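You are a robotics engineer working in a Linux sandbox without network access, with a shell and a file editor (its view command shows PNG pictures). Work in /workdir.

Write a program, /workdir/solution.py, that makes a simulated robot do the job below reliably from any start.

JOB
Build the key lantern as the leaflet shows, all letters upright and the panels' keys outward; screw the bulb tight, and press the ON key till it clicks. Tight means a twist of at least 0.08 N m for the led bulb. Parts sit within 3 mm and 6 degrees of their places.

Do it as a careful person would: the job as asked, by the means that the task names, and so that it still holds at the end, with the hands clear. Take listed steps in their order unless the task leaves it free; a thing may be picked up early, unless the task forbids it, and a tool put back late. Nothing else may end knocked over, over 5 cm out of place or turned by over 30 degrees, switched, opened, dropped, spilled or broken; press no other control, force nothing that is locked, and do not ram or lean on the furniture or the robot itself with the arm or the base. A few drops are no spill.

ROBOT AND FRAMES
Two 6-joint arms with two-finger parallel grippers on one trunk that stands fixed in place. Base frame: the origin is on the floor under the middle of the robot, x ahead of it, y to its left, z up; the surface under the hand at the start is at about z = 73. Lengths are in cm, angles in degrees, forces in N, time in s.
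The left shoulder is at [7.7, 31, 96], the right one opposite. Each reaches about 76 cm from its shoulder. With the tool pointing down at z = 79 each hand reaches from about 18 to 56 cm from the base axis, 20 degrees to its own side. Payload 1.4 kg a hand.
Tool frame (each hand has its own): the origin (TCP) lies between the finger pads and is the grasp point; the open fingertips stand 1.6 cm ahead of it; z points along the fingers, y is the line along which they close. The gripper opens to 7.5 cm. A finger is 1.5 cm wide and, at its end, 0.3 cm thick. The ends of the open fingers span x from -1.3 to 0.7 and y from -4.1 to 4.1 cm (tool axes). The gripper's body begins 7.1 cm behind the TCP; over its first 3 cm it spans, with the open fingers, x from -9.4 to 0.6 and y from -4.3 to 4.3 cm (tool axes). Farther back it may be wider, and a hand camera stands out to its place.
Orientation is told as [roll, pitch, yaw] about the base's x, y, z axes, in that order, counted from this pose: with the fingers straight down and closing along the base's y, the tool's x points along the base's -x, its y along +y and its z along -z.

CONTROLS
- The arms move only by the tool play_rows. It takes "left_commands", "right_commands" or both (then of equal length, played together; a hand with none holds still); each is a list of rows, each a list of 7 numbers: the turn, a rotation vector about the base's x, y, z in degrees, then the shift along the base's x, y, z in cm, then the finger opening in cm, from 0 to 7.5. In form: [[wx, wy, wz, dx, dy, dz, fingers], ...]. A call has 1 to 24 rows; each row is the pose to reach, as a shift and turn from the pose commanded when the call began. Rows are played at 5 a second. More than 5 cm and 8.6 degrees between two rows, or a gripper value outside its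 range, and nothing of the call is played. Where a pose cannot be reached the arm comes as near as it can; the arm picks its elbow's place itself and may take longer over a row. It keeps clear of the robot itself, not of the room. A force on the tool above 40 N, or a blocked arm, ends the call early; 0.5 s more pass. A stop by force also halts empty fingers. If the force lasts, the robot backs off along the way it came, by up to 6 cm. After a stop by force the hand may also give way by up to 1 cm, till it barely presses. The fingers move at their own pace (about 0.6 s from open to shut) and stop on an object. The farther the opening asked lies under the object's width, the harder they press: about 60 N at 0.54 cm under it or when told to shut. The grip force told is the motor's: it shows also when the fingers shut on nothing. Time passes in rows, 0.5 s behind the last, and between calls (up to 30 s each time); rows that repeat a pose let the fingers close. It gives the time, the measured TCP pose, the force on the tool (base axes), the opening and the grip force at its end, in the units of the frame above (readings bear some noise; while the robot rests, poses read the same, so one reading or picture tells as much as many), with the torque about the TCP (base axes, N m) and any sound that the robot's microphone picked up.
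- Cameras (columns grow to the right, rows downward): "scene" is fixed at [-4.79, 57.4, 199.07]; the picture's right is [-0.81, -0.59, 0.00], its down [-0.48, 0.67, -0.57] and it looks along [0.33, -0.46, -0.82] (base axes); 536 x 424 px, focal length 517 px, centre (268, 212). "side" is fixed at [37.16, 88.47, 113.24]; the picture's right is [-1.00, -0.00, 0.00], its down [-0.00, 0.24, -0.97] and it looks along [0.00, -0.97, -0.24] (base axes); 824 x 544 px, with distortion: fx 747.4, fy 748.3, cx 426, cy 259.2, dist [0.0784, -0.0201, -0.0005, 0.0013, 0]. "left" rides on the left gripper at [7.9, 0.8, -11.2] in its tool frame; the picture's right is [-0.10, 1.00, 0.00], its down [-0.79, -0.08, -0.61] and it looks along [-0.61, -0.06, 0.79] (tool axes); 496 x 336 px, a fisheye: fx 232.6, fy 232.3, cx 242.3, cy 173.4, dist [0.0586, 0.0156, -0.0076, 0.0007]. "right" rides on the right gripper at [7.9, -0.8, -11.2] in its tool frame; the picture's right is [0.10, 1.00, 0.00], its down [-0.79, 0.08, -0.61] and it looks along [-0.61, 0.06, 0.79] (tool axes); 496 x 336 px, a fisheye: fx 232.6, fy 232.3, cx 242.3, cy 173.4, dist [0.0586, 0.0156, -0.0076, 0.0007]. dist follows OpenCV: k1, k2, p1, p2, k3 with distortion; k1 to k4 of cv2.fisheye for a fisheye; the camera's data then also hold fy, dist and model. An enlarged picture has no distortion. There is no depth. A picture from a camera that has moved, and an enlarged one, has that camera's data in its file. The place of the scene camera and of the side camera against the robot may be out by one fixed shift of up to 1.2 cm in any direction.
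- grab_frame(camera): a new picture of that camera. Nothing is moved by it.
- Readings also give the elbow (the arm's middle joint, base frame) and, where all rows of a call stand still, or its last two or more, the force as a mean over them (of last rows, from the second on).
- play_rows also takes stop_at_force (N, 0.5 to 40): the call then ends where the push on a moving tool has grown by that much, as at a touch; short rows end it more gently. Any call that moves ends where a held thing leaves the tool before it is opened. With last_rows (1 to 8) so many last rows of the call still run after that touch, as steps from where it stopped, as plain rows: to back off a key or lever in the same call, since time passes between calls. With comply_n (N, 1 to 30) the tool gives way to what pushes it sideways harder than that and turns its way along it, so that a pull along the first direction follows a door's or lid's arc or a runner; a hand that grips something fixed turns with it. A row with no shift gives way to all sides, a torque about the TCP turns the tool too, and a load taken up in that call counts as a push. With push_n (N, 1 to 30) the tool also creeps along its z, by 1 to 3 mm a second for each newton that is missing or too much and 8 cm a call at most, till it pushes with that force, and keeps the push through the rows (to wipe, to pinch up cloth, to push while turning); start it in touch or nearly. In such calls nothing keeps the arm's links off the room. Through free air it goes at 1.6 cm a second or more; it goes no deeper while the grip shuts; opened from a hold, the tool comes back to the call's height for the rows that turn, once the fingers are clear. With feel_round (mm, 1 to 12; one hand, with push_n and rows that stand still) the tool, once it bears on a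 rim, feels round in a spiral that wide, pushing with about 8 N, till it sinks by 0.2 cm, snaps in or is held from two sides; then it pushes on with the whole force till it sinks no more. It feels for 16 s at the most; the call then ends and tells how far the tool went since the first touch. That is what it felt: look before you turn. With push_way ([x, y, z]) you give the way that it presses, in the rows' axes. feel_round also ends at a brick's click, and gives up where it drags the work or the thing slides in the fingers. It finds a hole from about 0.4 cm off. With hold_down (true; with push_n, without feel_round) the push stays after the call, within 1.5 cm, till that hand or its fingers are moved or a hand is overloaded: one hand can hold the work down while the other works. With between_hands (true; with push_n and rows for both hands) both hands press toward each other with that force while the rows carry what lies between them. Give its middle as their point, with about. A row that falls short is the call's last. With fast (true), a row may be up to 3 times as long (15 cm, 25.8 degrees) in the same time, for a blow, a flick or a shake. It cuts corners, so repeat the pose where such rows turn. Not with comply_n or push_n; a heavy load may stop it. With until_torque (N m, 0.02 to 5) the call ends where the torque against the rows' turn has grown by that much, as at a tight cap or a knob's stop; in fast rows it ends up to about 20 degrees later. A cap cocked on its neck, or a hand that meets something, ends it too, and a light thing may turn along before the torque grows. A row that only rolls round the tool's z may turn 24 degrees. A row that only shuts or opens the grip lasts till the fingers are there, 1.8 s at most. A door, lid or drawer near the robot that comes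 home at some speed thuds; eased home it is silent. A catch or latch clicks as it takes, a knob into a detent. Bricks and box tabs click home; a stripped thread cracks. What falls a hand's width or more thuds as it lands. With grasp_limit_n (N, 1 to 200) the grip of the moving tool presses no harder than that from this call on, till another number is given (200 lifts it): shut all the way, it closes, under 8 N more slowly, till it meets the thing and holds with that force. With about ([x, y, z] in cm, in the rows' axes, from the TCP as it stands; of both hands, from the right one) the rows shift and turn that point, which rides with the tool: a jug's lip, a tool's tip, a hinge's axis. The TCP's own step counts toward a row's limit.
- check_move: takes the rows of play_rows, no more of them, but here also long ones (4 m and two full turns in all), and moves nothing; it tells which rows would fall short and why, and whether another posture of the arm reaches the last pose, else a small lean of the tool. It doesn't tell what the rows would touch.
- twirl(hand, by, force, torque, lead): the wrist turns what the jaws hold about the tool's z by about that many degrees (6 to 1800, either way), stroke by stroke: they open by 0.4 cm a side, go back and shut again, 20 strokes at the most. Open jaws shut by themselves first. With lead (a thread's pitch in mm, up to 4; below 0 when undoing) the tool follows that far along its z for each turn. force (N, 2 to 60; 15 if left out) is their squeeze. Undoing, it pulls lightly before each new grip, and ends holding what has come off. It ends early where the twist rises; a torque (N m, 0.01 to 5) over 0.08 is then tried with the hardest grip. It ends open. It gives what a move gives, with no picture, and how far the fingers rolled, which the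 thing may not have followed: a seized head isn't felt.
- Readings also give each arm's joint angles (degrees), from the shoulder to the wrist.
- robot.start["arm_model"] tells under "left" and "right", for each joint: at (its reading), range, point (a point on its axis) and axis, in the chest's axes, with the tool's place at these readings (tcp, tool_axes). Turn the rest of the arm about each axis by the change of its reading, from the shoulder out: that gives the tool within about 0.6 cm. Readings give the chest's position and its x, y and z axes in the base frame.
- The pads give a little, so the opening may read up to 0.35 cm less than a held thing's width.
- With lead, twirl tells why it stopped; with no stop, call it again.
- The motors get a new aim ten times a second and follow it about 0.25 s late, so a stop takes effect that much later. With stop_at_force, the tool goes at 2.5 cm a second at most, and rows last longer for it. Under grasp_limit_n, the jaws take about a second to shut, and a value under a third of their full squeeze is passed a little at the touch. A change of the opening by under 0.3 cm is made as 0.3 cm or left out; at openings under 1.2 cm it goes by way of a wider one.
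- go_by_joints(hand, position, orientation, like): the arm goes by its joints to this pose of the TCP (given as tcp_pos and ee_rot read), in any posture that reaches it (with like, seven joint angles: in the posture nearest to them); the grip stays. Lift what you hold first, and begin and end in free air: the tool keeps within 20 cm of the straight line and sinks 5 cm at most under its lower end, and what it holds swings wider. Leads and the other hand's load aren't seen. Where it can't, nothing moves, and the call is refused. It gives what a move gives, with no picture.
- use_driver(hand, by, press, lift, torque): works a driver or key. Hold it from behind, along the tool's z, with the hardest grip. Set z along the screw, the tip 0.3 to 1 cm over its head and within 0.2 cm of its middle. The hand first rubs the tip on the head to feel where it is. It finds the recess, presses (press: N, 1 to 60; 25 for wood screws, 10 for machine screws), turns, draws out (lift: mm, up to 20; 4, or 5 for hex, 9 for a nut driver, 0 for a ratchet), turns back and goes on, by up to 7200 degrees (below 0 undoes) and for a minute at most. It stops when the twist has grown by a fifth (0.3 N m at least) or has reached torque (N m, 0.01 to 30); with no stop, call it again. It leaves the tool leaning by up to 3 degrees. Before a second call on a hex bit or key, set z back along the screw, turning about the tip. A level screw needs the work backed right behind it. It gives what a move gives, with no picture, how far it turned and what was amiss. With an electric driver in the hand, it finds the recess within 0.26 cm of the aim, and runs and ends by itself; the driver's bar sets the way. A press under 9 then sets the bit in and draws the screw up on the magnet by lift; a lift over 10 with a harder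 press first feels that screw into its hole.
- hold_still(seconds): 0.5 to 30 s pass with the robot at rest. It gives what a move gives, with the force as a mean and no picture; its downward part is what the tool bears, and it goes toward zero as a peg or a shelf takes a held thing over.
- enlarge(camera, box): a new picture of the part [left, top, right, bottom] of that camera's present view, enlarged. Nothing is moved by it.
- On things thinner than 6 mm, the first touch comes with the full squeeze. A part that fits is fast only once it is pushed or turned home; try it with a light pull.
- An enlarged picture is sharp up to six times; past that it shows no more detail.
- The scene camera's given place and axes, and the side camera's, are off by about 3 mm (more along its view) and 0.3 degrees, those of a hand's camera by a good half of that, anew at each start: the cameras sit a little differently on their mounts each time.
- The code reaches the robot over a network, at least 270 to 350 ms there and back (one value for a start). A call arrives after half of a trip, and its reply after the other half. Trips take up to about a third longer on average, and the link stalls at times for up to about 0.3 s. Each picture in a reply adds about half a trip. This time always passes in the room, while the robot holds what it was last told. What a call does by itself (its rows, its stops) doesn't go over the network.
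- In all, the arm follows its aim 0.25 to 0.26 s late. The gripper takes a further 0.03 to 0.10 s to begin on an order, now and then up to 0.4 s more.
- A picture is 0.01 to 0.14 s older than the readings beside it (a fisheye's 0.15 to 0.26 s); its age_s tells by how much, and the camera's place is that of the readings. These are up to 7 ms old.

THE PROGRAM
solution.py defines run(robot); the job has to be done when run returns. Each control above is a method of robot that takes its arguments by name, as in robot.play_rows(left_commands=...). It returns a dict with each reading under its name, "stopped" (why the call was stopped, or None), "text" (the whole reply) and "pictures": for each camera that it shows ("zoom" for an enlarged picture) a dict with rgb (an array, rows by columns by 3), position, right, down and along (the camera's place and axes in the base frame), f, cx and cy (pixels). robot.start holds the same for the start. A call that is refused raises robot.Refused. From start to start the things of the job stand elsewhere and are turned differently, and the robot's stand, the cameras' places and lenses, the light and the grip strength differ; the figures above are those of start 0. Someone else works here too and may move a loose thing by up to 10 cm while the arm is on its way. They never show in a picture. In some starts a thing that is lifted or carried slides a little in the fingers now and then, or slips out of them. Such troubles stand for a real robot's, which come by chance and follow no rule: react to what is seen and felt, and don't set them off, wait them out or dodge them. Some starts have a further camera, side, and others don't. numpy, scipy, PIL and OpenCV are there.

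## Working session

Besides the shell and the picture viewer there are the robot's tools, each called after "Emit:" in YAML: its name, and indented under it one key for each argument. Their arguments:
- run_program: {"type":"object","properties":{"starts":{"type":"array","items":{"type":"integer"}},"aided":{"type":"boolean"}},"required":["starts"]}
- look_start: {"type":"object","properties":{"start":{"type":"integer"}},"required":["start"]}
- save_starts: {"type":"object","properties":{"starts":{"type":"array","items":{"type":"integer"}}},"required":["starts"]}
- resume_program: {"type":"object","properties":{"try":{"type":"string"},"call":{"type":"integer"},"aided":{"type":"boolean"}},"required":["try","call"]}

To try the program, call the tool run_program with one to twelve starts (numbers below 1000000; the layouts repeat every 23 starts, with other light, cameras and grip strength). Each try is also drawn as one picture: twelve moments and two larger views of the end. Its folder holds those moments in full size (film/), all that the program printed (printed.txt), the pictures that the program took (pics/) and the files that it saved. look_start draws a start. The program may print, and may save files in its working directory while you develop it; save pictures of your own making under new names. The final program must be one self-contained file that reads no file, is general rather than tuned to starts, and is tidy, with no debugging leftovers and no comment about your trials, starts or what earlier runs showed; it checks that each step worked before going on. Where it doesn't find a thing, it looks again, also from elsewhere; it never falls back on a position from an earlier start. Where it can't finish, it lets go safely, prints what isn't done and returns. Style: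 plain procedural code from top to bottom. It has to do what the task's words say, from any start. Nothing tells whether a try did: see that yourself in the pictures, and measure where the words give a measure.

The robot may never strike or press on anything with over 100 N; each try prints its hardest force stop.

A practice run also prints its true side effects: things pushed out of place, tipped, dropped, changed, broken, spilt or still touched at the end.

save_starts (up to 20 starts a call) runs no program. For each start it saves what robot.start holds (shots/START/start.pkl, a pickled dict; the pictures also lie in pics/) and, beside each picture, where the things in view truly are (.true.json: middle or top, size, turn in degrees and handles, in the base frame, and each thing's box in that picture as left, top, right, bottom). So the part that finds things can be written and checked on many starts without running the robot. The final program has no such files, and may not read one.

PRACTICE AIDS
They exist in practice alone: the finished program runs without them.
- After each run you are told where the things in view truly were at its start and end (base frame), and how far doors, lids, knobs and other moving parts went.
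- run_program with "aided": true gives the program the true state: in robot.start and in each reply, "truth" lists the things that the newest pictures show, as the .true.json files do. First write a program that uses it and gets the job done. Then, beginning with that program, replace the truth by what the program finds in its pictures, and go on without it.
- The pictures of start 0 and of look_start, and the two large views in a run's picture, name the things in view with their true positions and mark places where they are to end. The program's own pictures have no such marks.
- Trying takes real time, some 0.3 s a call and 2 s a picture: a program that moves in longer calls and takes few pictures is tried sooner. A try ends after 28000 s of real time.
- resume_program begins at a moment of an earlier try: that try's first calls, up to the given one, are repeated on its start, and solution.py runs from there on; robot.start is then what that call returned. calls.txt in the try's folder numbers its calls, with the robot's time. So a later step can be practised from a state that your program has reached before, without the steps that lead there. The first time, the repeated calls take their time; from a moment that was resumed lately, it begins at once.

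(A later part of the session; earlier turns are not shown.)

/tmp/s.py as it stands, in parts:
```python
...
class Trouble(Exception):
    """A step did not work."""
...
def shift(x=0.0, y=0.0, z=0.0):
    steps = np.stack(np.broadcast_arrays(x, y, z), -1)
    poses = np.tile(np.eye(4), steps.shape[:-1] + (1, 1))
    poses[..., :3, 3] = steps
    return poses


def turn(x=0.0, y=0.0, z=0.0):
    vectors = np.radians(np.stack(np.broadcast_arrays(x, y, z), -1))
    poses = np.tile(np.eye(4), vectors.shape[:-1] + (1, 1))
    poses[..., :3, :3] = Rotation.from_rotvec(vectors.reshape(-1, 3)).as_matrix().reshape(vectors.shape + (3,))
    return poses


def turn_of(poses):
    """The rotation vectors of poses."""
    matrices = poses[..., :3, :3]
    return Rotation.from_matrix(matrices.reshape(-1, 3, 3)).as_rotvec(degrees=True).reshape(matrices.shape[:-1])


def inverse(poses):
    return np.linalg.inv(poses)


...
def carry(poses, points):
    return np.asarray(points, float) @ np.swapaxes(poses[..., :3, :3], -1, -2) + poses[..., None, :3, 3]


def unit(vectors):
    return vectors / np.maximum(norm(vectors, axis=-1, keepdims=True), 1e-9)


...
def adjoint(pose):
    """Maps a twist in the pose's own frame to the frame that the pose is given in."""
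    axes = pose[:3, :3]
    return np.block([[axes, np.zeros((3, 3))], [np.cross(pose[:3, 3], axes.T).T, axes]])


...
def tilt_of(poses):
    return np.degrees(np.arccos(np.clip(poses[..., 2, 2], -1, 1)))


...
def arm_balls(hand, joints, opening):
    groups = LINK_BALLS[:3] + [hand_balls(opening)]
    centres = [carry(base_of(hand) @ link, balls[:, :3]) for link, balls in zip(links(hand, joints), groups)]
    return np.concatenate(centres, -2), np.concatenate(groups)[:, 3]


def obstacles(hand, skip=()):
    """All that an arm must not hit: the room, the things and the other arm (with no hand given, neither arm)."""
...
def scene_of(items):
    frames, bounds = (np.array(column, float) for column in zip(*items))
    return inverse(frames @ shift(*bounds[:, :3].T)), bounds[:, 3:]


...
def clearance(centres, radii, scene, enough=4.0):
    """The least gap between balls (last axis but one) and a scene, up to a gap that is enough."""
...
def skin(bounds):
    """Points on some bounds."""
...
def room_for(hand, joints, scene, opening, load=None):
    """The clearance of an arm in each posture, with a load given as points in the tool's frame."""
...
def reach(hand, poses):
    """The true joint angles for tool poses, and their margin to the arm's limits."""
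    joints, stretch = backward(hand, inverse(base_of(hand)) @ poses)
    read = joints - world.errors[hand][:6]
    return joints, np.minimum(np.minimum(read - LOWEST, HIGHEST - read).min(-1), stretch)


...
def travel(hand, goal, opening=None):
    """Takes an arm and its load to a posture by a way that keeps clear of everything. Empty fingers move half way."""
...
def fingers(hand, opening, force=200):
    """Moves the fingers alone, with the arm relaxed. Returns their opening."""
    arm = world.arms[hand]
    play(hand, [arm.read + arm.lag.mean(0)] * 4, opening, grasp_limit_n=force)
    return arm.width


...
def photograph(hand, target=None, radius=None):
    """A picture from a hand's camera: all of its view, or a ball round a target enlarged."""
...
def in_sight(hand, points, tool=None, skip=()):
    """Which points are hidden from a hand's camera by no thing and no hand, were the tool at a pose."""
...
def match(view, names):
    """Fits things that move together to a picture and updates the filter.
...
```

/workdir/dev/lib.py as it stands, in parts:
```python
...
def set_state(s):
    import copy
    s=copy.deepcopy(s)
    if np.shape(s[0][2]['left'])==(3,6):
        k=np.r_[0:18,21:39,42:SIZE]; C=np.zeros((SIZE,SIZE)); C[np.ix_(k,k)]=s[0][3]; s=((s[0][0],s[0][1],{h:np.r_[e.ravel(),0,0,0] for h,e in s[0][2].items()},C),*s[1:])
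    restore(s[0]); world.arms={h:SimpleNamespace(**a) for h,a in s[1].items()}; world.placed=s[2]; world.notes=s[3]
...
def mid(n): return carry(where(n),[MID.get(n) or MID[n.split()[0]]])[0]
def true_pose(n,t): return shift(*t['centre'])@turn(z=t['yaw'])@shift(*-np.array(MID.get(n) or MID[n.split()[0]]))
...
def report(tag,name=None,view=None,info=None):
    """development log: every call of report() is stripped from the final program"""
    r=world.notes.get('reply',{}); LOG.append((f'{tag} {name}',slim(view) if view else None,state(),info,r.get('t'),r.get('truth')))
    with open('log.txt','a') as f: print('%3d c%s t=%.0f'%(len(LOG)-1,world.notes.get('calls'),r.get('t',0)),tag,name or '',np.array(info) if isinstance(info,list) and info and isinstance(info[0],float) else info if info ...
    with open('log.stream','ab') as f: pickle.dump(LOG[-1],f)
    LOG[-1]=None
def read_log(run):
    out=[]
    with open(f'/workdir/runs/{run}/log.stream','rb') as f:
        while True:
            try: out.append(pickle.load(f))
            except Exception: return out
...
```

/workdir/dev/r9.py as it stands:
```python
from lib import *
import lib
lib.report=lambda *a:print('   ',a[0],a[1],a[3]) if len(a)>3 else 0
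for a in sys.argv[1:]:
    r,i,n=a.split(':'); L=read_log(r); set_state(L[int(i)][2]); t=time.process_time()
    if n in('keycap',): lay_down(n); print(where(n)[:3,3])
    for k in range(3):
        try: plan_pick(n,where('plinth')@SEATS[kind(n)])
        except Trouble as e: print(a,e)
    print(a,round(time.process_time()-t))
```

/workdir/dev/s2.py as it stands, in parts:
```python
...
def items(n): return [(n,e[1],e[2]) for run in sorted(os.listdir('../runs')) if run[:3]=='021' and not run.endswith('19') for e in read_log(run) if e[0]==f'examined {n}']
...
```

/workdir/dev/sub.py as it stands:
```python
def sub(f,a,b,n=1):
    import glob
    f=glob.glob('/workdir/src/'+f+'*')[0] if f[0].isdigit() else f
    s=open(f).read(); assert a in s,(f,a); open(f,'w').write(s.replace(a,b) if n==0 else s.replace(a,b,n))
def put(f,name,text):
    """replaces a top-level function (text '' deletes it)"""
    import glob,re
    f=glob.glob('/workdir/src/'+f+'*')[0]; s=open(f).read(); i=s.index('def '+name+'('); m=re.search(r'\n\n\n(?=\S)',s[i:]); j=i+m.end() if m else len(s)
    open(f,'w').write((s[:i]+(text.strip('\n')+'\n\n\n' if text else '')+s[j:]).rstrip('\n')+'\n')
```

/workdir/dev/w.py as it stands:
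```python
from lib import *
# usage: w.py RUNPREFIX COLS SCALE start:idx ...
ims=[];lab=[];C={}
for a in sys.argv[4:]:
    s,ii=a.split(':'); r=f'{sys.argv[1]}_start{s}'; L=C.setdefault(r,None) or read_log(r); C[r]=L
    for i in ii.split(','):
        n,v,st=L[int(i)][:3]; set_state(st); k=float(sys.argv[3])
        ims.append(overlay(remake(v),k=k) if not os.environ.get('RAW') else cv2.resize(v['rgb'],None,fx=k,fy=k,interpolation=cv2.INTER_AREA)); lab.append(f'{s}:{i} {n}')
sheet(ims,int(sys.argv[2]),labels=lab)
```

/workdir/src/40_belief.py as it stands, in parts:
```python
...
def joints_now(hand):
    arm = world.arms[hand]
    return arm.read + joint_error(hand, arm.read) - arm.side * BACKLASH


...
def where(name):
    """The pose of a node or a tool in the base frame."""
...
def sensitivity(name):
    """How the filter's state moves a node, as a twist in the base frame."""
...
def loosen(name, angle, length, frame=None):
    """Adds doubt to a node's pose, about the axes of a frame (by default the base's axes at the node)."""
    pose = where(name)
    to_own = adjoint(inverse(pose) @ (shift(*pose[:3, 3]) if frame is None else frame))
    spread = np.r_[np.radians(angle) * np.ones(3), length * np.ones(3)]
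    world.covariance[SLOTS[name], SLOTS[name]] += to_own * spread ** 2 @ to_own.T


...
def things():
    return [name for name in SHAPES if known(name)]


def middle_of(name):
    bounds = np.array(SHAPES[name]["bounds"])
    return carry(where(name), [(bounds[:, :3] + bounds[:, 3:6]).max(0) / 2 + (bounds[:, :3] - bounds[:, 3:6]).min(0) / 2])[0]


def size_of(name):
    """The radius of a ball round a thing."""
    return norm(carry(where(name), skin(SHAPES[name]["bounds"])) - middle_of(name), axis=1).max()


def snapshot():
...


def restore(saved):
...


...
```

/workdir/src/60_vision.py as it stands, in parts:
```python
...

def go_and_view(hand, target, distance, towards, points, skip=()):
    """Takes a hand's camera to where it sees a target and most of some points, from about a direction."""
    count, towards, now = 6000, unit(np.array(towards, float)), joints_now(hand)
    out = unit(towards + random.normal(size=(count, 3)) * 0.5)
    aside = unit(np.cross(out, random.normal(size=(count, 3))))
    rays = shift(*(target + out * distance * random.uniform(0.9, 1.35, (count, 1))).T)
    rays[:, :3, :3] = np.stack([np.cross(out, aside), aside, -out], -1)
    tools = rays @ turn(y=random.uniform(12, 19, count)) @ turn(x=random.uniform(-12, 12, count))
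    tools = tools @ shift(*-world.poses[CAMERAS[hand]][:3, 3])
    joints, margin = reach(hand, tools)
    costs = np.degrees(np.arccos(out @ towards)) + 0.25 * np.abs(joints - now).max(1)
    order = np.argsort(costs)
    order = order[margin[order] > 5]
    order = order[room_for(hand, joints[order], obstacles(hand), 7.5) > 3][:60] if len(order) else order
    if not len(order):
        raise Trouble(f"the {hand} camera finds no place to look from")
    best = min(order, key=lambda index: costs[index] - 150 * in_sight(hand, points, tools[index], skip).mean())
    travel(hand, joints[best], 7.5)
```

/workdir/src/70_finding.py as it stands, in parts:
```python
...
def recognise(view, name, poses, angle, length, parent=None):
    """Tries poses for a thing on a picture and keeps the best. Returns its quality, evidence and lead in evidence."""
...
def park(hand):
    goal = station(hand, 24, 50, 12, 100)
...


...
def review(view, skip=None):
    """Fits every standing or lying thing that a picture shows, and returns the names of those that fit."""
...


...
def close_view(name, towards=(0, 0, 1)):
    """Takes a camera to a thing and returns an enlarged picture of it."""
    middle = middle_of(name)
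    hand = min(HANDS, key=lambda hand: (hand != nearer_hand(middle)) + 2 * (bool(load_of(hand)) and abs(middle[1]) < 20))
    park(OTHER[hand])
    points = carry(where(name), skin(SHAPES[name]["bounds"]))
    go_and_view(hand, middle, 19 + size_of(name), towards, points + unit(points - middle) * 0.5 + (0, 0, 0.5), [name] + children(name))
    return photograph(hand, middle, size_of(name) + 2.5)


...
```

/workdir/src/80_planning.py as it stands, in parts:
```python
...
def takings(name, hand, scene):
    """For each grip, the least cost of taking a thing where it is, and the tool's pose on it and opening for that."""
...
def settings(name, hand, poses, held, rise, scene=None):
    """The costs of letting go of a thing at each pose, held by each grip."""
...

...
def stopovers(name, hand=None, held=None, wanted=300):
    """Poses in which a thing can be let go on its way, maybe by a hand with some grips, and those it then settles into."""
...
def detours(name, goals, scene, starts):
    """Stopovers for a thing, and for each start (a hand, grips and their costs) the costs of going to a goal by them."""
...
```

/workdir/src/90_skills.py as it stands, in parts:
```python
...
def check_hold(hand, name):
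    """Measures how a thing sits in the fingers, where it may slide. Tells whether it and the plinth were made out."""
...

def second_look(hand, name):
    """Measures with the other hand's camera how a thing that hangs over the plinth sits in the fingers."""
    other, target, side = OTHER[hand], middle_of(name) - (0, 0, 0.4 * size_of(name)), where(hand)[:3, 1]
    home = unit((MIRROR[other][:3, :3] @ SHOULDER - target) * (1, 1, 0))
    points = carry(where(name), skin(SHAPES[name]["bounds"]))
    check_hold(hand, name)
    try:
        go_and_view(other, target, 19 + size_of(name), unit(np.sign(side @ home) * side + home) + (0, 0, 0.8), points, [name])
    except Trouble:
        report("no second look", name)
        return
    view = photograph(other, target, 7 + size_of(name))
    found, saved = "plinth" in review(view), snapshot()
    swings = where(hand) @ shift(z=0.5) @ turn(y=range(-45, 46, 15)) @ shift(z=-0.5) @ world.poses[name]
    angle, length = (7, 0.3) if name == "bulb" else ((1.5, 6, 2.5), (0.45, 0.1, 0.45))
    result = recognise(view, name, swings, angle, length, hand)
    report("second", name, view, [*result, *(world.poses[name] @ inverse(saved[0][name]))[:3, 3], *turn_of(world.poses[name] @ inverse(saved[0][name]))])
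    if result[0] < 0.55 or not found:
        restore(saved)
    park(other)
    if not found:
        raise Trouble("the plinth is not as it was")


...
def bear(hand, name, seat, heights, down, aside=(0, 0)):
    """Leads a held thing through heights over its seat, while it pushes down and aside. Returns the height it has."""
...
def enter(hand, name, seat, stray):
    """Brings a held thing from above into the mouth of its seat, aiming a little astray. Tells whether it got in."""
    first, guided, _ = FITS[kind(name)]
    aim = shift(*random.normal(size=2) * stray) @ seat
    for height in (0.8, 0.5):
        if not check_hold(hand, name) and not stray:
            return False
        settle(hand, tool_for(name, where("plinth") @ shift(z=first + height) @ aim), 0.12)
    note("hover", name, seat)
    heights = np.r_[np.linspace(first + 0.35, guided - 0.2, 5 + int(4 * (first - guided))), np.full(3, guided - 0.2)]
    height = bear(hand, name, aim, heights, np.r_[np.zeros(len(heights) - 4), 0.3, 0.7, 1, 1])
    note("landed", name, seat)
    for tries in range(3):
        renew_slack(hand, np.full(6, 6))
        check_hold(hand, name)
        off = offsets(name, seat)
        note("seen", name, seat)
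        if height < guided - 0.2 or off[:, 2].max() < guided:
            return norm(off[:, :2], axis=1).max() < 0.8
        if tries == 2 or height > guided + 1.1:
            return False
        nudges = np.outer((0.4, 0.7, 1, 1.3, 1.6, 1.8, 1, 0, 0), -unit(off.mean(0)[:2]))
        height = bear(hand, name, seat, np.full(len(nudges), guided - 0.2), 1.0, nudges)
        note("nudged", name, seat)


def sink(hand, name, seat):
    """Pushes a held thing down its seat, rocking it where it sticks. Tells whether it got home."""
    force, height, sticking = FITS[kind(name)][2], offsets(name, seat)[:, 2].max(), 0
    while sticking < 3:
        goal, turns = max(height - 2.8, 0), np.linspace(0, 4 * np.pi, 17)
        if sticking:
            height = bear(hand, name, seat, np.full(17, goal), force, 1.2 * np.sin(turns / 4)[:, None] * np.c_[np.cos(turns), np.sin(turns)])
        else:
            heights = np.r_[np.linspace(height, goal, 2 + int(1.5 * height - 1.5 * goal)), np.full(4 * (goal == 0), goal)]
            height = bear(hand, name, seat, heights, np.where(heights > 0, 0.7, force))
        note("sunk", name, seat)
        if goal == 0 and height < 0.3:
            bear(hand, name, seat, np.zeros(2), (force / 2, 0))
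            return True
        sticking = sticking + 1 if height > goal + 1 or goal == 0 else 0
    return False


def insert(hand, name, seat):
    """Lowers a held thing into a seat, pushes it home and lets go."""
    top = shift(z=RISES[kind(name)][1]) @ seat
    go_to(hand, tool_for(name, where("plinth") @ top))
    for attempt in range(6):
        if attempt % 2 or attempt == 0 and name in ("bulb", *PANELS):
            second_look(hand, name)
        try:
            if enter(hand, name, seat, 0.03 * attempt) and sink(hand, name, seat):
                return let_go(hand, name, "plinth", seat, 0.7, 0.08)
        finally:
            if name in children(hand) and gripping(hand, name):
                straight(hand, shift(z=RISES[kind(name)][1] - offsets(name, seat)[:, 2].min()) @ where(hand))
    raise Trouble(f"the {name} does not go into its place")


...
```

View /workdir/runs/034_start144/film.png

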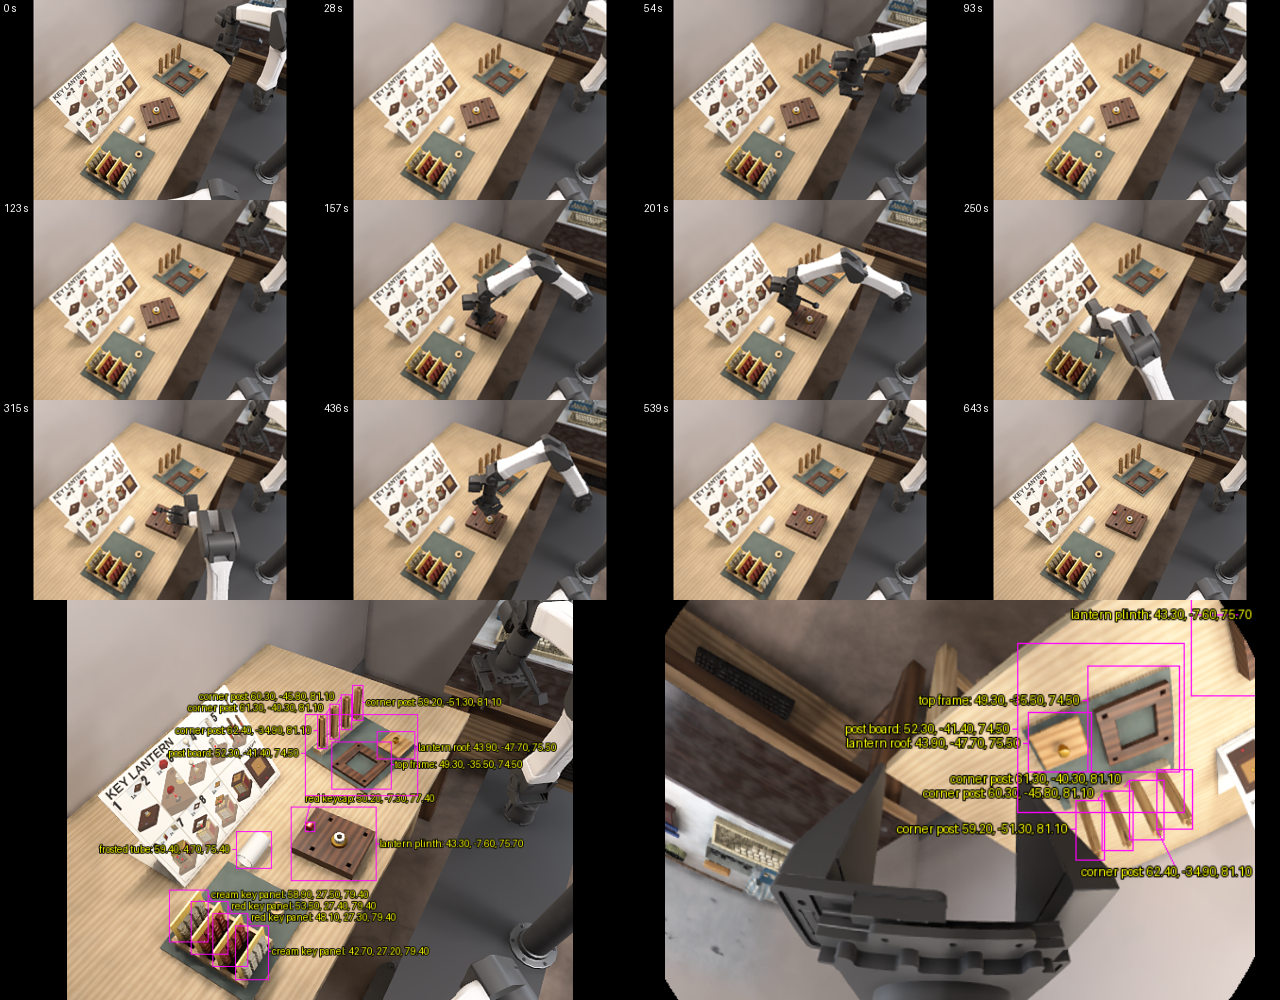

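```bash
cd /workdir; awk '$2>240 && $2<450 && /enlarge/{printf "%s(%d) ",$1,$2}' runs/034_start144/calls.txt; echo; F=$(awk '$2>255 && $2<445 && /enlarge/{printf "runs/034_start144/pics/%03d_zoom.png ",$1}' runs/034_start144/calls.txt); cat dev/mont.py; python3 dev/mont.py 8 0.4 $F
```

```text
135(249) 137(252) 143(261) 145(267) 148(272) 150(277) 154(282) 158(288) 160(292) 162(295) 164(298) 166(302) 168(307) 172(315) 177(323) 179(326) 183(331) 188(339) 193(347) 197(360) 200(365) 204(370) 212(383) 214(386) 217(389) 219(392) 226(403) 228(408) 230(413) 232(417) 235(425) 237(428) 244(439) 246(443) 248(447) 
import sys
from PIL import Image, ImageDraw
def mont(files,out,cols=3,scale=1.0):
    ims=[Image.open(f).convert('RGB') for f in files]
    ims=[m.resize((int(m.width*scale),int(m.height*scale)),Image.LANCZOS) for m in ims]
    w=max(m.width for m in ims); h=max(m.height for m in ims)
    W=Image.new('RGB',(w*min(cols,len(ims)),h*((len(ims)+cols-1)//cols)))
    for i,m in enumerate(ims):
        W.paste(m,(i%cols*w,i//cols*h)); ImageDraw.Draw(W).text((i%cols*w+3,i//cols*h+3),files[i].split('/')[-1][:-4],fill=(0,255,255))
    W.save(out)
if __name__=='__main__':
    mont(sys.argv[3:],'/workdir/m.png',int(sys.argv[1]),float(sys.argv[2]))Traceback (most recent call last):
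  File "/workdir/dev/mont.py", line 12, in <module>
    mont(sys.argv[3:],'/workdir/m.png',int(sys.argv[1]),float(sys.argv[2]))
    ~~~~^^^^^^^^^^^^^^^^^^^^^^^^^^^^^^^^^^^^^^^^^^^^^^^^^^^^^^^^^^^^^^^^^^^
  File "/workdir/dev/mont.py", line 4, in mont
    ims=[Image.open(f).convert('RGB') for f in files]
         ~~~~~~~~~~^^^
    fp = builtins.open(filename, "rb")
FileNotFoundError: [Errno 2] No such file or directory: 'runs/034_start144/pics/143_zoom.png'
```

View /workdir/m.png

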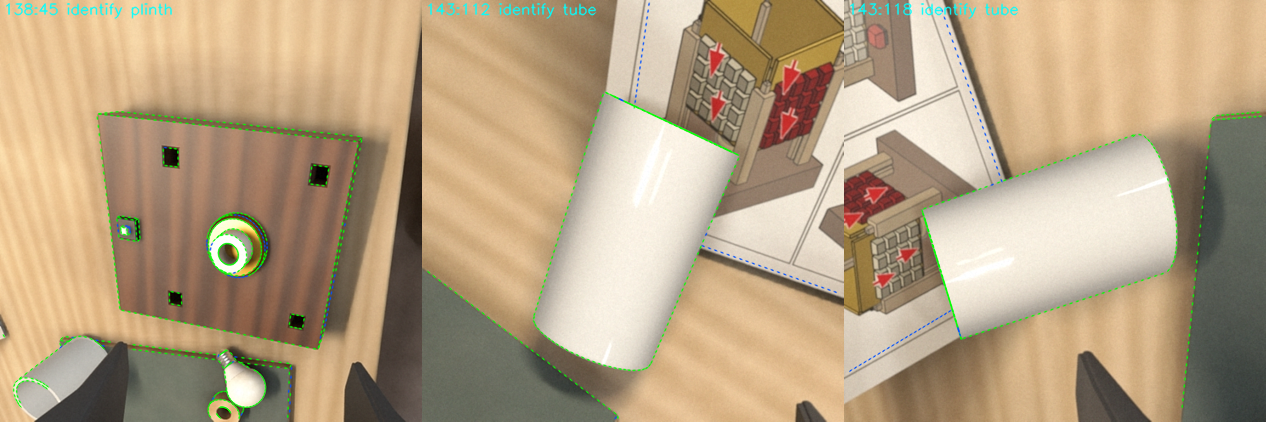

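```bash
cd /workdir/dev; cat > u1.py <<'E'
from lib import *
for r in sys.argv[1:]:
    L=read_log(r)
    for i,e in enumerate(L):
        if e[0] in('hover bulb','seen bulb','refit bulb') and e[5]:
            set_state(e[2])
            tb=[t for t in e[5] if 'bulb' in t['name']]; tp=[t for t in e[5] if 'plinth' in t['name']]
            if e[0]=='refit bulb' or not tb or not tp: continue
            P=true_pose('plinth',tp[0]); c=carry(inverse(P),[tb[0]['centre']])[0]
            b=carry(inverse(where('plinth')),[mid('bulb')])[0]
            ax=(inverse(where('plinth'))@where('bulb'))[:3,2]
            h=[h for h in HANDS if world.parents['bulb']==h][0]
            ty=(inverse(where('plinth'))@where(h))[:3,1]
            print(r,i,e[0],'true',c,'bel',b,'axis',ax,'tool y',ty,{k:v for k,v in tb[0].items() if k not in('name','centre','box')})
E
python3 u1.py 032_start115 032_start121 033_start142 033_start139 | cut -c1-230
```

```text
032_start115 65 hover bulb true [0.33 0.04 5.7 ] bel [ 0.09 -0.02  5.78] axis [-0.  0.  1.] tool y [-0.76  0.55 -0.35] {'size': [3.5, 3.5, 5.8], 'yaw': 41.0, 'tilt': 9, 'foot_top_z': [78.7, 85.1]}
032_start115 68 seen bulb true [0.23 0.03 5.1 ] bel [0.01 0.03 5.1 ] axis [0.   0.01 1.  ] tool y [-0.76  0.54 -0.35] {'size': [3.5, 3.5, 5.8], 'yaw': 41.0, 'tilt': 9, 'foot_top_z': [78.0, 84.5]}
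032_start115 71 seen bulb true [0.23 0.03 5.1 ] bel [ 0.01 -0.04  5.09] axis [0.   0.01 1.  ] tool y [-0.76  0.55 -0.35] {'size': [3.5, 3.5, 5.8], 'yaw': 41.0, 'tilt': 9, 'foot_top_z': [78.0, 84.5]}
032_start115 74 seen bulb true [ 0.14 -0.08  5.1 ] bel [-0.   -0.09  5.08] axis [0.   0.01 1.  ] tool y [-0.76  0.55 -0.35] {'size': [3.5, 3.5, 5.8], 'yaw': 41.0, 'tilt': 9, 'foot_top_z': [78.0, 84.5]}
032_start115 78 hover bulb true [0.23 0.03 5.7 ] bel [0.02 0.05 5.66] axis [-0.  0.  1.] tool y [-0.76  0.55 -0.35] {'size': [3.5, 3.5, 5.8], 'yaw': 41.0, 'tilt': 10, 'foot_top_z': [78.6, 85.2]}
032_start115 81 seen bulb true [0.23 0.03 5.1 ] bel [ 0.02 -0.02  5.07] axis [-0.    0.01  1.  ] tool y [-0.76  0.55 -0.35] {'size': [3.5, 3.5, 5.8], 'yaw': 41.0, 'tilt': 10, 'foot_top_z': [78.0, 84.5]}
032_start115 84 seen bulb true [0.12 0.12 5.1 ] bel [-0.06  0.02  5.09] axis [0.01 0.01 1.  ] tool y [-0.76  0.55 -0.35] {'size': [3.5, 3.5, 5.8], 'yaw': 41.0, 'tilt': 10, 'foot_top_z': [78.0, 84.5]}
032_start115 87 seen bulb true [0.23 0.03 5.1 ] bel [ 0.01 -0.08  5.08] axis [0.01 0.02 1.  ] tool y [-0.77  0.54 -0.35] {'size': [3.5, 3.5, 5.8], 'yaw': 42.0, 'tilt': 10, 'foot_top_z': [78.0, 84.5]}
032_start115 91 hover bulb true [0.22 0.13 5.6 ] bel [-0.02  0.04  5.54] axis [ 0. -0.  1.] tool y [-0.77  0.55 -0.34] {'size': [3.5, 3.5, 5.8], 'yaw': 42.0, 'tilt': 11, 'foot_top_z': [78.5, 85.1]}
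032_start115 94 seen bulb true [0.22 0.13 5.1 ] bel [0.01 0.   5.07] axis [-0.01  0.01  1.  ] tool y [-0.76  0.55 -0.35] {'size': [3.5, 3.5, 5.8], 'yaw': 42.0, 'tilt': 12, 'foot_top_z': [78.0, 84.6]}
032_start115 97 seen bulb true [0.23 0.03 5.1 ] bel [ 0.02 -0.03  5.08] axis [0.   0.01 1.  ] tool y [-0.77  0.54 -0.33] {'size': [3.5, 3.5, 5.8], 'yaw': 42.0, 'tilt': 11, 'foot_top_z': [78.0, 84.6]}
032_start115 100 seen bulb true [0.23 0.03 5.1 ] bel [ 0.   -0.06  5.07] axis [-0.    0.01  1.  ] tool y [-0.76  0.55 -0.34] {'size': [3.5, 3.5, 5.8], 'yaw': 42.0, 'tilt': 12, 'foot_top_z': [78.0, 84.6]}
032_start115 104 hover bulb true [0.32 0.14 5.7 ] bel [0.04 0.02 5.66] axis [-0.  0.  1.] tool y [-0.77  0.55 -0.33] {'size': [3.5, 3.5, 5.8], 'yaw': 42.0, 'tilt': 12, 'foot_top_z': [78.6, 85.2]}
032_start115 107 seen bulb true [0.33 0.04 5.1 ] bel [ 0.16 -0.11  5.09] axis [-0.01  0.01  1.  ] tool y [-0.77  0.55 -0.34] {'size': [3.5, 3.5, 5.8], 'yaw': 42.0, 'tilt': 12, 'foot_top_z': [78.0, 84.6]}
032_start115 110 seen bulb true [0.33 0.04 5.1 ] bel [ 0.13 -0.13  5.08] axis [-0.    0.01  1.  ] tool y [-0.77  0.54 -0.33] {'size': [3.5, 3.5, 5.8], 'yaw': 43.0, 'tilt': 12, 'foot_top_z': [78.0, 84.6]}
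032_start115 113 seen bulb true [0.23 0.03 5.1 ] bel [ 0.03 -0.06  5.09] axis [0.01 0.01 1.  ] tool y [-0.78  0.54 -0.32] {'size': [3.5, 3.5, 5.8], 'yaw': 43.0, 'tilt': 12, 'foot_top_z': [78.0, 84.5]}
032_start115 117 hover bulb true [0.11 0.22 5.8 ] bel [-0.08  0.07  5.68] axis [ 0. -0.  1.] tool y [-0.78  0.54 -0.3 ] {'size': [3.5, 3.5, 5.8], 'yaw': 43.0, 'tilt': 13, 'foot_top_z': [78.7, 85.2]}
032_start115 120 seen bulb true [0.32 0.14 5.1 ] bel [ 0.12 -0.04  5.09] axis [-0.    0.01  1.  ] tool y [-0.78  0.54 -0.32] {'size': [3.5, 3.5, 5.8], 'yaw': 43.0, 'tilt': 13, 'foot_top_z': [78.0, 84.6]}
032_start115 123 seen bulb true [0.23 0.03 5.1 ] bel [ 0.02 -0.09  5.07] axis [0.   0.02 1.  ] tool y [-0.78  0.54 -0.31] {'size': [3.5, 3.5, 5.8], 'yaw': 43.0, 'tilt': 13, 'foot_top_z': [78.0, 84.6]}
032_start115 126 seen bulb true [0.12 0.12 5.1 ] bel [-0.03 -0.06  5.07] axis [0.01 0.01 1.  ] tool y [-0.79  0.54 -0.3 ] {'size': [3.5, 3.5, 5.8], 'yaw': 43.0, 'tilt': 13, 'foot_top_z': [78.0, 84.5]}
032_start115 130 hover bulb true [0.22 0.13 5.6 ] bel [0.11 0.06 5.6 ] axis [-0. -0.  1.] tool y [-0.79  0.54 -0.29] {'size': [3.5, 3.5, 5.8], 'yaw': 44.0, 'tilt': 14, 'foot_top_z': [78.5, 85.1]}
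032_start115 133 seen bulb true [0.22 0.13 5.1 ] bel [ 0.09 -0.04  5.08] axis [-0.    0.01  1.  ] tool y [-0.79  0.54 -0.3 ] {'size': [3.5, 3.5, 5.8], 'yaw': 44.0, 'tilt': 14, 'foot_top_z': [78.0, 84.6]}
032_start115 136 seen bulb true [0.22 0.13 5.1 ] bel [ 0.05 -0.05  5.07] axis [-0.01  0.01  1.  ] tool y [-0.79  0.54 -0.3 ] {'size': [3.5, 3.5, 5.8], 'yaw': 44.0, 'tilt': 14, 'foot_top_z': [78.0, 84.6]}
032_start115 139 seen bulb true [0.11 0.22 5.1 ] bel [-0.09  0.04  5.09] axis [0.01 0.01 1.  ] tool y [-0.8   0.54 -0.28] {'size': [3.5, 3.5, 5.8], 'yaw': 44.0, 'tilt': 14, 'foot_top_z': [78.0, 84.6]}
032_start115 154 hover bulb true [0.12 0.12 5.6 ] bel [0.11 0.05 5.64] axis [-0. -0.  1.] tool y [-0.5  -0.87 -0.  ] {'size': [3.5, 3.5, 5.8], 'yaw': 128.0, 'tilt': 3, 'foot_top_z': [78.7, 84.8]}
032_start121 71 hover bulb true [0.07 0.03 5.5 ] bel [ 0.06 -0.01  5.67] axis [-0. -0.  1.] tool y [ 0.89 -0.32  0.32] {'size': [3.5, 3.5, 5.8], 'yaw': 168.0, 'tilt': 5, 'foot_top_z': [78.6, 84.8]}
032_start121 74 seen bulb true [-0.02  0.01  4.9 ] bel [-0.07 -0.18  5.01] axis [0.   0.01 1.  ] tool y [ 0.9  -0.31  0.31] {'size': [3.5, 3.5, 5.8], 'yaw': 169.0, 'tilt': 3, 'foot_top_z': [78.0, 84.1]}
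032_start121 77 seen bulb true [-0.02  0.01  4.6 ] bel [-0.08 -0.16  4.76] axis [ 0. -0.  1.] tool y [ 0.9  -0.32  0.31] {'size': [3.5, 3.5, 5.8], 'yaw': 170.0, 'tilt': 0, 'foot_top_z': [77.9, 83.7]}
033_start142 93 hover bulb true [-0.15  0.09  5.7 ] bel [0.03 0.1  5.74] axis [-0.   -0.01  1.  ] tool y [-0.5   0.86 -0.09] {'size': [3.5, 3.5, 5.8], 'yaw': -57.0, 'tilt': 10, 'foot_top_z': [78.6, 85.2]}
033_start142 96 seen bulb true [-0.25  0.08  5.1 ] bel [-0.02  0.24  5.25] axis [-0.08 -0.01  1.  ] tool y [-0.5   0.86 -0.09] {'size': [3.5, 3.5, 5.8], 'yaw': -57.0, 'tilt': 12, 'foot_top_z': [78.0, 84.6]}
033_start142 99 seen bulb true [0.04 0.21 5.7 ] bel [0.25 0.36 5.71] axis [-0.04  0.01  1.  ] tool y [-0.49  0.87 -0.05] {'size': [3.5, 3.5, 5.8], 'yaw': -58.0, 'tilt': 16, 'foot_top_z': [78.5, 85.2]}
033_start142 102 seen bulb true [-0.28  0.48  6.1 ] bel [-0.04  0.58  6.11] axis [0.03 0.04 1.  ] tool y [-0.5   0.87 -0.01] {'size': [3.5, 3.5, 5.8], 'yaw': -58.0, 'tilt': 19, 'foot_top_z': [78.9, 85.7]}
033_start142 107 hover bulb true [-0.46  0.17  5.7 ] bel [-0.19  0.18  5.75] axis [ 0.01 -0.02  1.  ] tool y [-0.5   0.87  0.02] {'size': [3.5, 3.5, 5.8], 'yaw': -58.0, 'tilt': 17, 'foot_top_z': [78.5, 85.3]}
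033_start142 110 seen bulb true [-0.29  0.58  6.2 ] bel [-0.09  0.63  6.16] axis [0.04 0.03 1.  ] tool y [-0.49  0.87 -0.  ] {'size': [3.5, 3.5, 5.8], 'yaw': -59.0, 'tilt': 20, 'foot_top_z': [79.0, 85.8]}
033_start142 113 hover bulb true [-0.15  0.09  5.7 ] bel [0.03 0.05 5.7 ] axis [0.01 0.   1.  ] tool y [-0.5   0.87  0.02] {'size': [3.5, 3.5, 5.8], 'yaw': -58.0, 'tilt': 17, 'foot_top_z': [78.5, 85.3]}
033_start142 116 seen bulb true [-0.17  0.39  6.  ] bel [0.06 0.41 5.99] axis [0.03 0.04 1.  ] tool y [-0.49  0.87 -0.  ] {'size': [3.5, 3.5, 5.8], 'yaw': -58.0, 'tilt': 19, 'foot_top_z': [78.8, 85.6]}
033_start142 119 seen bulb true [-0.16  0.19  5.9 ] bel [0.11 0.29 5.93] axis [0.04 0.02 1.  ] tool y [-0.49  0.87  0.02] {'size': [3.5, 3.5, 5.8], 'yaw': -58.0, 'tilt': 19, 'foot_top_z': [78.7, 85.5]}
033_start142 122 seen bulb true [-0.16  0.19  5.9 ] bel [0.12 0.29 5.93] axis [0.04 0.02 1.  ] tool y [-0.49  0.87  0.03] {'size': [3.5, 3.5, 5.8], 'yaw': -58.0, 'tilt': 19, 'foot_top_z': [78.7, 85.5]}
033_start142 127 hover bulb true [-0.36  0.18  6.2 ] bel [-0.1   0.12  6.28] axis [0.02 0.   1.  ] tool y [-0.49  0.87  0.05] {'size': [3.5, 3.5, 5.8], 'yaw': -59.0, 'tilt': 21, 'foot_top_z': [78.9, 85.9]}
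033_start142 130 seen bulb true [-0.27  0.38  6.5 ] bel [-0.03  0.43  6.48] axis [0.09 0.07 0.99] tool y [-0.48  0.88  0.03] {'size': [3.5, 3.5, 5.8], 'yaw': -59.0, 'tilt': 23, 'foot_top_z': [79.2, 86.2]}
033_start142 133 hover bulb true [-0.24 -0.01  5.3 ] bel [0.04 0.02 5.42] axis [-0.01 -0.01  1.  ] tool y [-0.47  0.88  0.05] {'size': [3.5, 3.5, 5.8], 'yaw': -59.0, 'tilt': 15, 'foot_top_z': [78.1, 84.9]}
033_start142 136 seen bulb true [-0.06  0.2   5.9 ] bel [0.18 0.33 5.86] axis [0.03 0.04 1.  ] tool y [-0.47  0.88  0.04] {'size': [3.5, 3.5, 5.8], 'yaw': -60.0, 'tilt': 18, 'foot_top_z': [78.6, 85.5]}
033_start142 139 seen bulb true [-0.15  0.09  5.7 ] bel [0.15 0.27 5.76] axis [0.03 0.02 1.  ] tool y [-0.46  0.88  0.05] {'size': [3.5, 3.5, 5.8], 'yaw': -60.0, 'tilt': 18, 'foot_top_z': [78.5, 85.4]}
033_start142 142 seen bulb true [-0.15  0.09  5.7 ] bel [0.17 0.28 5.76] axis [0.02 0.02 1.  ] tool y [-0.46  0.89  0.05] {'size': [3.5, 3.5, 5.8], 'yaw': -60.0, 'tilt': 18, 'foot_top_z': [78.5, 85.4]}
033_start142 147 hover bulb true [0.81 0.58 5.8 ] bel [0.01 0.18 5.65] axis [-0. -0.  1.] tool y [-0.46  0.87 -0.16] {'size': [3.5, 3.5, 5.8], 'yaw': -61.0, 'tilt': 41, 'foot_top_z': [78.3, 85.7]}
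033_start142 150 seen bulb true [1.05 0.2  4.  ] bel [0.37 0.05 3.83] axis [-0.01  0.01  1.  ] tool y [-0.46  0.87 -0.18] {'size': [3.5, 3.5, 5.8], 'yaw': -61.0, 'tilt': 42, 'foot_top_z': [76.5, 84.0]}
033_start139 85 hover bulb true [-0.14 -0.08  5.6 ] bel [-0.04 -0.07  5.72] axis [0. 0. 1.] tool y [-0.17  0.93 -0.34] {'size': [3.5, 3.5, 5.8], 'yaw': -7.0, 'tilt': 1, 'foot_top_z': [78.8, 84.7]}
033_start139 88 seen bulb true [-0.03  0.01  4.6 ] bel [0.1  0.01 4.68] axis [-0.  0.  1.] tool y [-0.17  0.93 -0.34] {'size': [3.5, 3.5, 5.8], 'yaw': -7.0, 'tilt': 0, 'foot_top_z': [77.9, 83.7]}
```

```bash
cd /workdir/dev; python3 w.py 033 4 0.65 138:95 139:82 142:90,104,124,144 143:85 142:92
```

```text
(no output)
```

View /workdir/m.png

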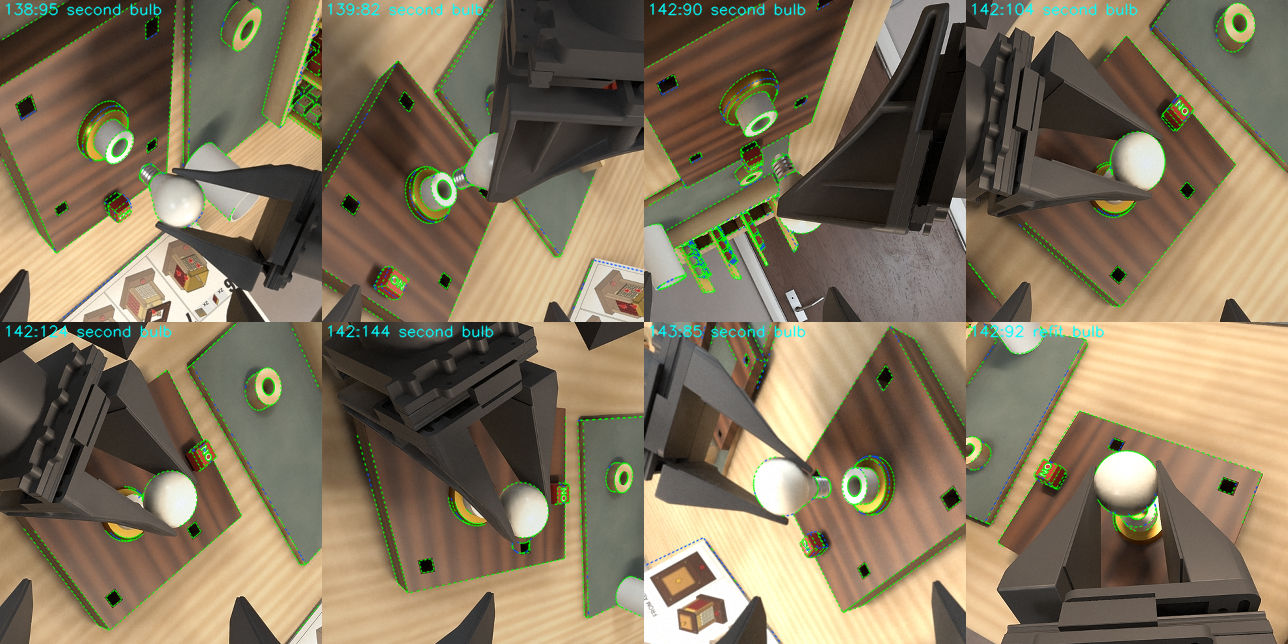

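```bash
cd /workdir/dev; cat > /tmp/e.py <<'E'
from sub import *
put('60','go_and_view','''
def go_and_view(hand, target, distance, towards, points, skip=()):
    """Takes a hand's camera to where it sees a target and most of some points, from about one of some directions."""
    count, towards, now = 12000, unit(np.reshape(towards, (-1, 3))), joints_now(hand)
    out = unit(np.resize(towards, (count, 3)) + random.normal(size=(count, 3)) * 0.5)
    aside = unit(np.cross(out, random.normal(size=(count, 3))))
    rays = shift(*(target + out * distance * random.uniform(0.9, 1.35, (count, 1))).T)
    rays[:, :3, :3] = np.stack([np.cross(out, aside), aside, -out], -1)
    tools = rays @ turn(y=random.uniform(12, 19, count)) @ turn(x=random.uniform(-12, 12, count))
    tools = tools @ shift(*-world.poses[CAMERAS[hand]][:3, 3])
    joints, margin = reach(hand, tools)
    costs = np.degrees(np.arccos((out @ towards.T).max(1))) + 0.25 * np.abs(joints - now).max(1)
    order = np.argsort(costs)
    order = order[margin[order] > 5][:2500]
    order = order[room_for(hand, joints[order], obstacles(hand), 7.5) > 3] if len(order) else order
    if not len(order):
        raise Trouble(f"the {hand} camera finds no place to look from")
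    order = np.r_[order[:30], order[30::len(order) // 70 + 1]]
    best = min(order, key=lambda index: costs[index] - 150 * in_sight(hand, points, tools[index], skip).mean())
    travel(hand, joints[best], 7.5)
''')
put('90','second_look','''
def foot_of(name):
    """Points round the lowest part of a thing."""
    points = carry(where(name), skin(np.array(SHAPES[name]["bounds"]) + (0, 0, 0, 0.1, 0.1, 0.1, 0)))
    return points[points[:, 2] < points[:, 2].min() + 1.5]


def foot_doubt(name):
    """How unsure the place of a thing's foot over the plinth is, and the level direction in which it is surest."""
    moves = (adjoint(shift(*-foot_of(name).mean(0))) @ (sensitivity(name) - sensitivity("plinth")))[3:5]
    doubts, ways = np.linalg.eigh(moves @ world.covariance @ moves.T)
    return np.sqrt(doubts[1]), np.r_[ways[:, 0], 0]


def second_look(hand, name):
    """Measures from the side, with the other hand's camera, how a thing that hangs over the plinth sits in the fingers."""
    other, found = OTHER[hand], True
    angle, length = (8, 0.1) if name == "bulb" else ((1, 5, 2), (0.4, 0.05, 0.4))
    loosen(name, angle, length, where(hand))
    check_hold(hand, name)
    for look in range(3):
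        doubt, way = foot_doubt(name)
        report("doubt", name, None, [doubt, *way[:2]])
        if look and doubt < 0.1 or not found:
            break
        target = (middle_of(name) + foot_of(name).mean(0)) / 2
        try:
            go_and_view(other, target, 19 + size_of(name), np.outer((1, -1), way) + (0, 0, 0.7), foot_of(name))
        except Trouble:
            break
        view = photograph(other, target, 7 + size_of(name))
        found, before = "plinth" in review(view), snapshot()
        swings = where(hand) @ shift(z=0.5) @ turn(y=range(-45, 46, 15)) @ shift(z=-0.5) @ world.poses[name]
        quality, evidence = match(view, [name])
        near = snapshot() if quality > 0.5 else before
        restore(before)
        result = recognise(view, name, swings, angle, length, hand)
        report("swings", name, view, [quality, evidence, *result])
        if result[0] < 0.55 or result[1] < 1.1 * evidence + 1.5:
            restore(near)
        report("second", name, view, [*(world.poses[name] @ inverse(before[0][name]))[:3, 3], *turn_of(world.poses[name] @ inverse(before[0][name]))])
    park(other)
    if not found:
        raise Trouble("the plinth is not as it was")
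''')
sub('90','''        if tries == 2 or height > guided + 1.1:''','''        if tries == 2 or height > guided + 1.1 or name == "bulb":''')
sub('90','''        if attempt % 2 or attempt == 0 and name in ("bulb", *PANELS):''','''        if attempt % 2 or attempt == 0 and name in PANELS or name == "bulb":''')
sub('90','''        if goal == 0 and height < 0.3:
            bear(hand, name, seat, np.zeros(2), (force / 2, 0))
            return True''','''        if goal == 0 and height < 0.3:
            bear(hand, name, seat, np.zeros(2), (force / 2, 0))
            return height > -0.55''')
E
python3 /tmp/e.py; grep -h " sunk " ../runs/03[23]*/log.txt | sed 's/\[/ /' | awk '{n=NF; print $5, $(n-3)}' | awk '$2<-0.3' | sort | uniq -c | head -20
cat > r10.py <<'E'
from lib import *
import lib
lib.report=lambda *a:None
L=read_log('033_start143'); set_state(L[119][2]); n='tube'; scene=obstacles(None,[n]); held=GRIPS[n].poses
for h in HANDS:
    c,t,o=takings(n,h,scene); ok=np.flatnonzero(np.isfinite(c)); print(h,c[ok],tilt_of(held[ok]@DOWN))
    if len(ok):
        p,s=stopovers(n,h,held[ok]); print(len(p),np.bincount((tilt_of(p)/10).round().astype(int)))
        e=settings(n,h,p,held[ok],5); print(np.sort(e.ravel())[:5]); i,j=np.unravel_index(e.argmin(),e.shape); T=p[i]@held[ok][j]; print(p[i],T)
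        q=reach(h,T)[0]; cc,r=arm_balls(h,q,6.2)
        for o in ['room']+things():
            if o!=n: print(o,clearance(cc,r*1.12,scene_of(ROOM if o=='room' else [(where(o),b) for b in SHAPES[o]['bounds']])),end='; ')
E
python3 r10.py
```

```text
      1 bulb -0.6
      1 panel -0.52
      1 panel -1.79
left [38.32 84.93 21.8  29.44] [90. 90. 90. 90.]
162 [  1   0 135   0   0   0   0   0   0  13   0   0   0   0   0   0   9   0   4]
[ 3.57  6.45  7.46  7.48 12.54]
[[ 0.86 -0.5  -0.09 50.93]
 [-0.08  0.04 -1.   10.93]
 [ 0.5   0.87 -0.   76.44]
 [ 0.    0.    0.    1.  ]] [[ 0.09  1.   -0.   50.85]
 [ 1.   -0.09  0.    9.93]
 [ 0.   -0.   -1.   76.44]
 [ 0.    0.    0.    1.  ]]
room 1.8160476099966862; plinth 4.0; post board 4.0; panel board 0.8978110684692118; keycap 4.0; bulb 4.0; frame 4.0; roof 4.0; leaflet 4.0; post 1 4.0; post 2 4.0; post 3 4.0; post 4 4.0; panel 1 4.0; panel 2 4.0; panel 3 1.070064214483721; panel 4 3.1742963667794712; right [] []Traceback (most recent call last):
  File "/tmp/e.py", line 1, in <module>
    from sub import *
ModuleNotFoundError: No module named 'sub'
```

```bash
cd /workdir/dev; PYTHONPATH=. python3 /tmp/e.py; python3 r9.py 033_start143:119:tube 032_start117:44:keycap; cat >> r10.py <<'E'
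h='left'; c,t,o=takings(n,h,scene); ok=np.flatnonzero(np.isfinite(c)); p,s=stopovers(n,h,held[ok])
print(np.sort(settings(n,h,p,held[ok],5,scene).ravel())[:5])
p,s,(T,)=detours(n,where('plinth')@SEATS[n],scene,[(h,held[ok],c[ok])]); print(np.sort(T.ravel())[:5])
E
python3 r10.py | tail -2; grep -h " sunk panel" ../runs/03[23]*/log.txt | grep -E ' -(0\.[5-9]|1\.)[0-9]* +[-0-9.]+ +[-0-9.]+ +[-0-9.]+\]' | head
```

```text
033_start143:119:tube no way to bring the tube to its place
033_start143:119:tube no way to bring the tube to its place
033_start143:119:tube no way to bring the tube to its place
033_start143:119:tube 3
[ 58.06 -40.88  73.19]
032_start117:44:keycap no way to bring the keycap to its place
032_start117:44:keycap no way to bring the keycap to its place
032_start117:44:keycap no way to bring the keycap to its place
032_start117:44:keycap 1
[45.9  52.71   inf   inf   inf]
[inf inf inf inf inf]
```

```bash
cd /workdir/dev; python3 r8.py 032_start117:44:keycap; grep -n "keycap" ../runs/032_start117/log.txt | head -12; RAW=1 python3 w.py 032 3 0.8 117:$(grep "identify keycap" ../runs/032_start117/log.txt | head -3 | awk '{printf "%s%s",(NR>1?",":""),$1}')
```

```text
keycap at [ 58.06 -40.88  73.19] axis [ 0.99 -0.15 -0.06]
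left unreachable -163.0 -163.0
right n=42 best -0.23 by room tilt 11 margin 5
right n=42 best -0.29 by room tilt 11 margin 6
right n=42 best -0.31 by room tilt 14 margin 6
right takings [inf inf inf inf inf inf]
truth [{'name': 'red keycap', 'centre': [58.3, -41.2, 73.9], 'size': [1.8, 1.8, 1.4], 'yaw': -9.0, 'tilt': 93, 'foot_top_z': [72.9, 74.8]}]
23: 22 c37 t=64 identify keycap [0.82 7.36 0.   1.  ]
26: 25 c43 t=80 identify keycap [0.8  7.41 0.16 1.  ]
45: 44 c87 t=174 TROUBLE keycap no way to bring the keycap to its place
46: 45 c91 t=185 identify keycap [0.8  7.28 0.03 1.  ]
47: 46 c91 t=185 plan keycap ('right', 226, 11, True)
48: 47 c94 t=196 refit keycap [0.73 4.   4.91 4.96 4.78]
49: 48 c96 t=198 refit keycap [0.71 1.   5.1  4.87 4.81]
50: 49 c100 t=205 closed keycap [ 1.68 -0.2  -0.07 -0.34 -0.1  -0.2   0.  ]
51: 50 c102 t=207 refit keycap [0.72 1.   3.78 3.52 3.52]
52: 51 c102 t=207 onward keycap (15, 1, 192)
53: 52 c105 t=217 refit keycap [0.69 4.   2.6  2.99 2.92]
54: 53 c115 t=240 identify keycap [0.75 7.08 0.2  1.  ]
```

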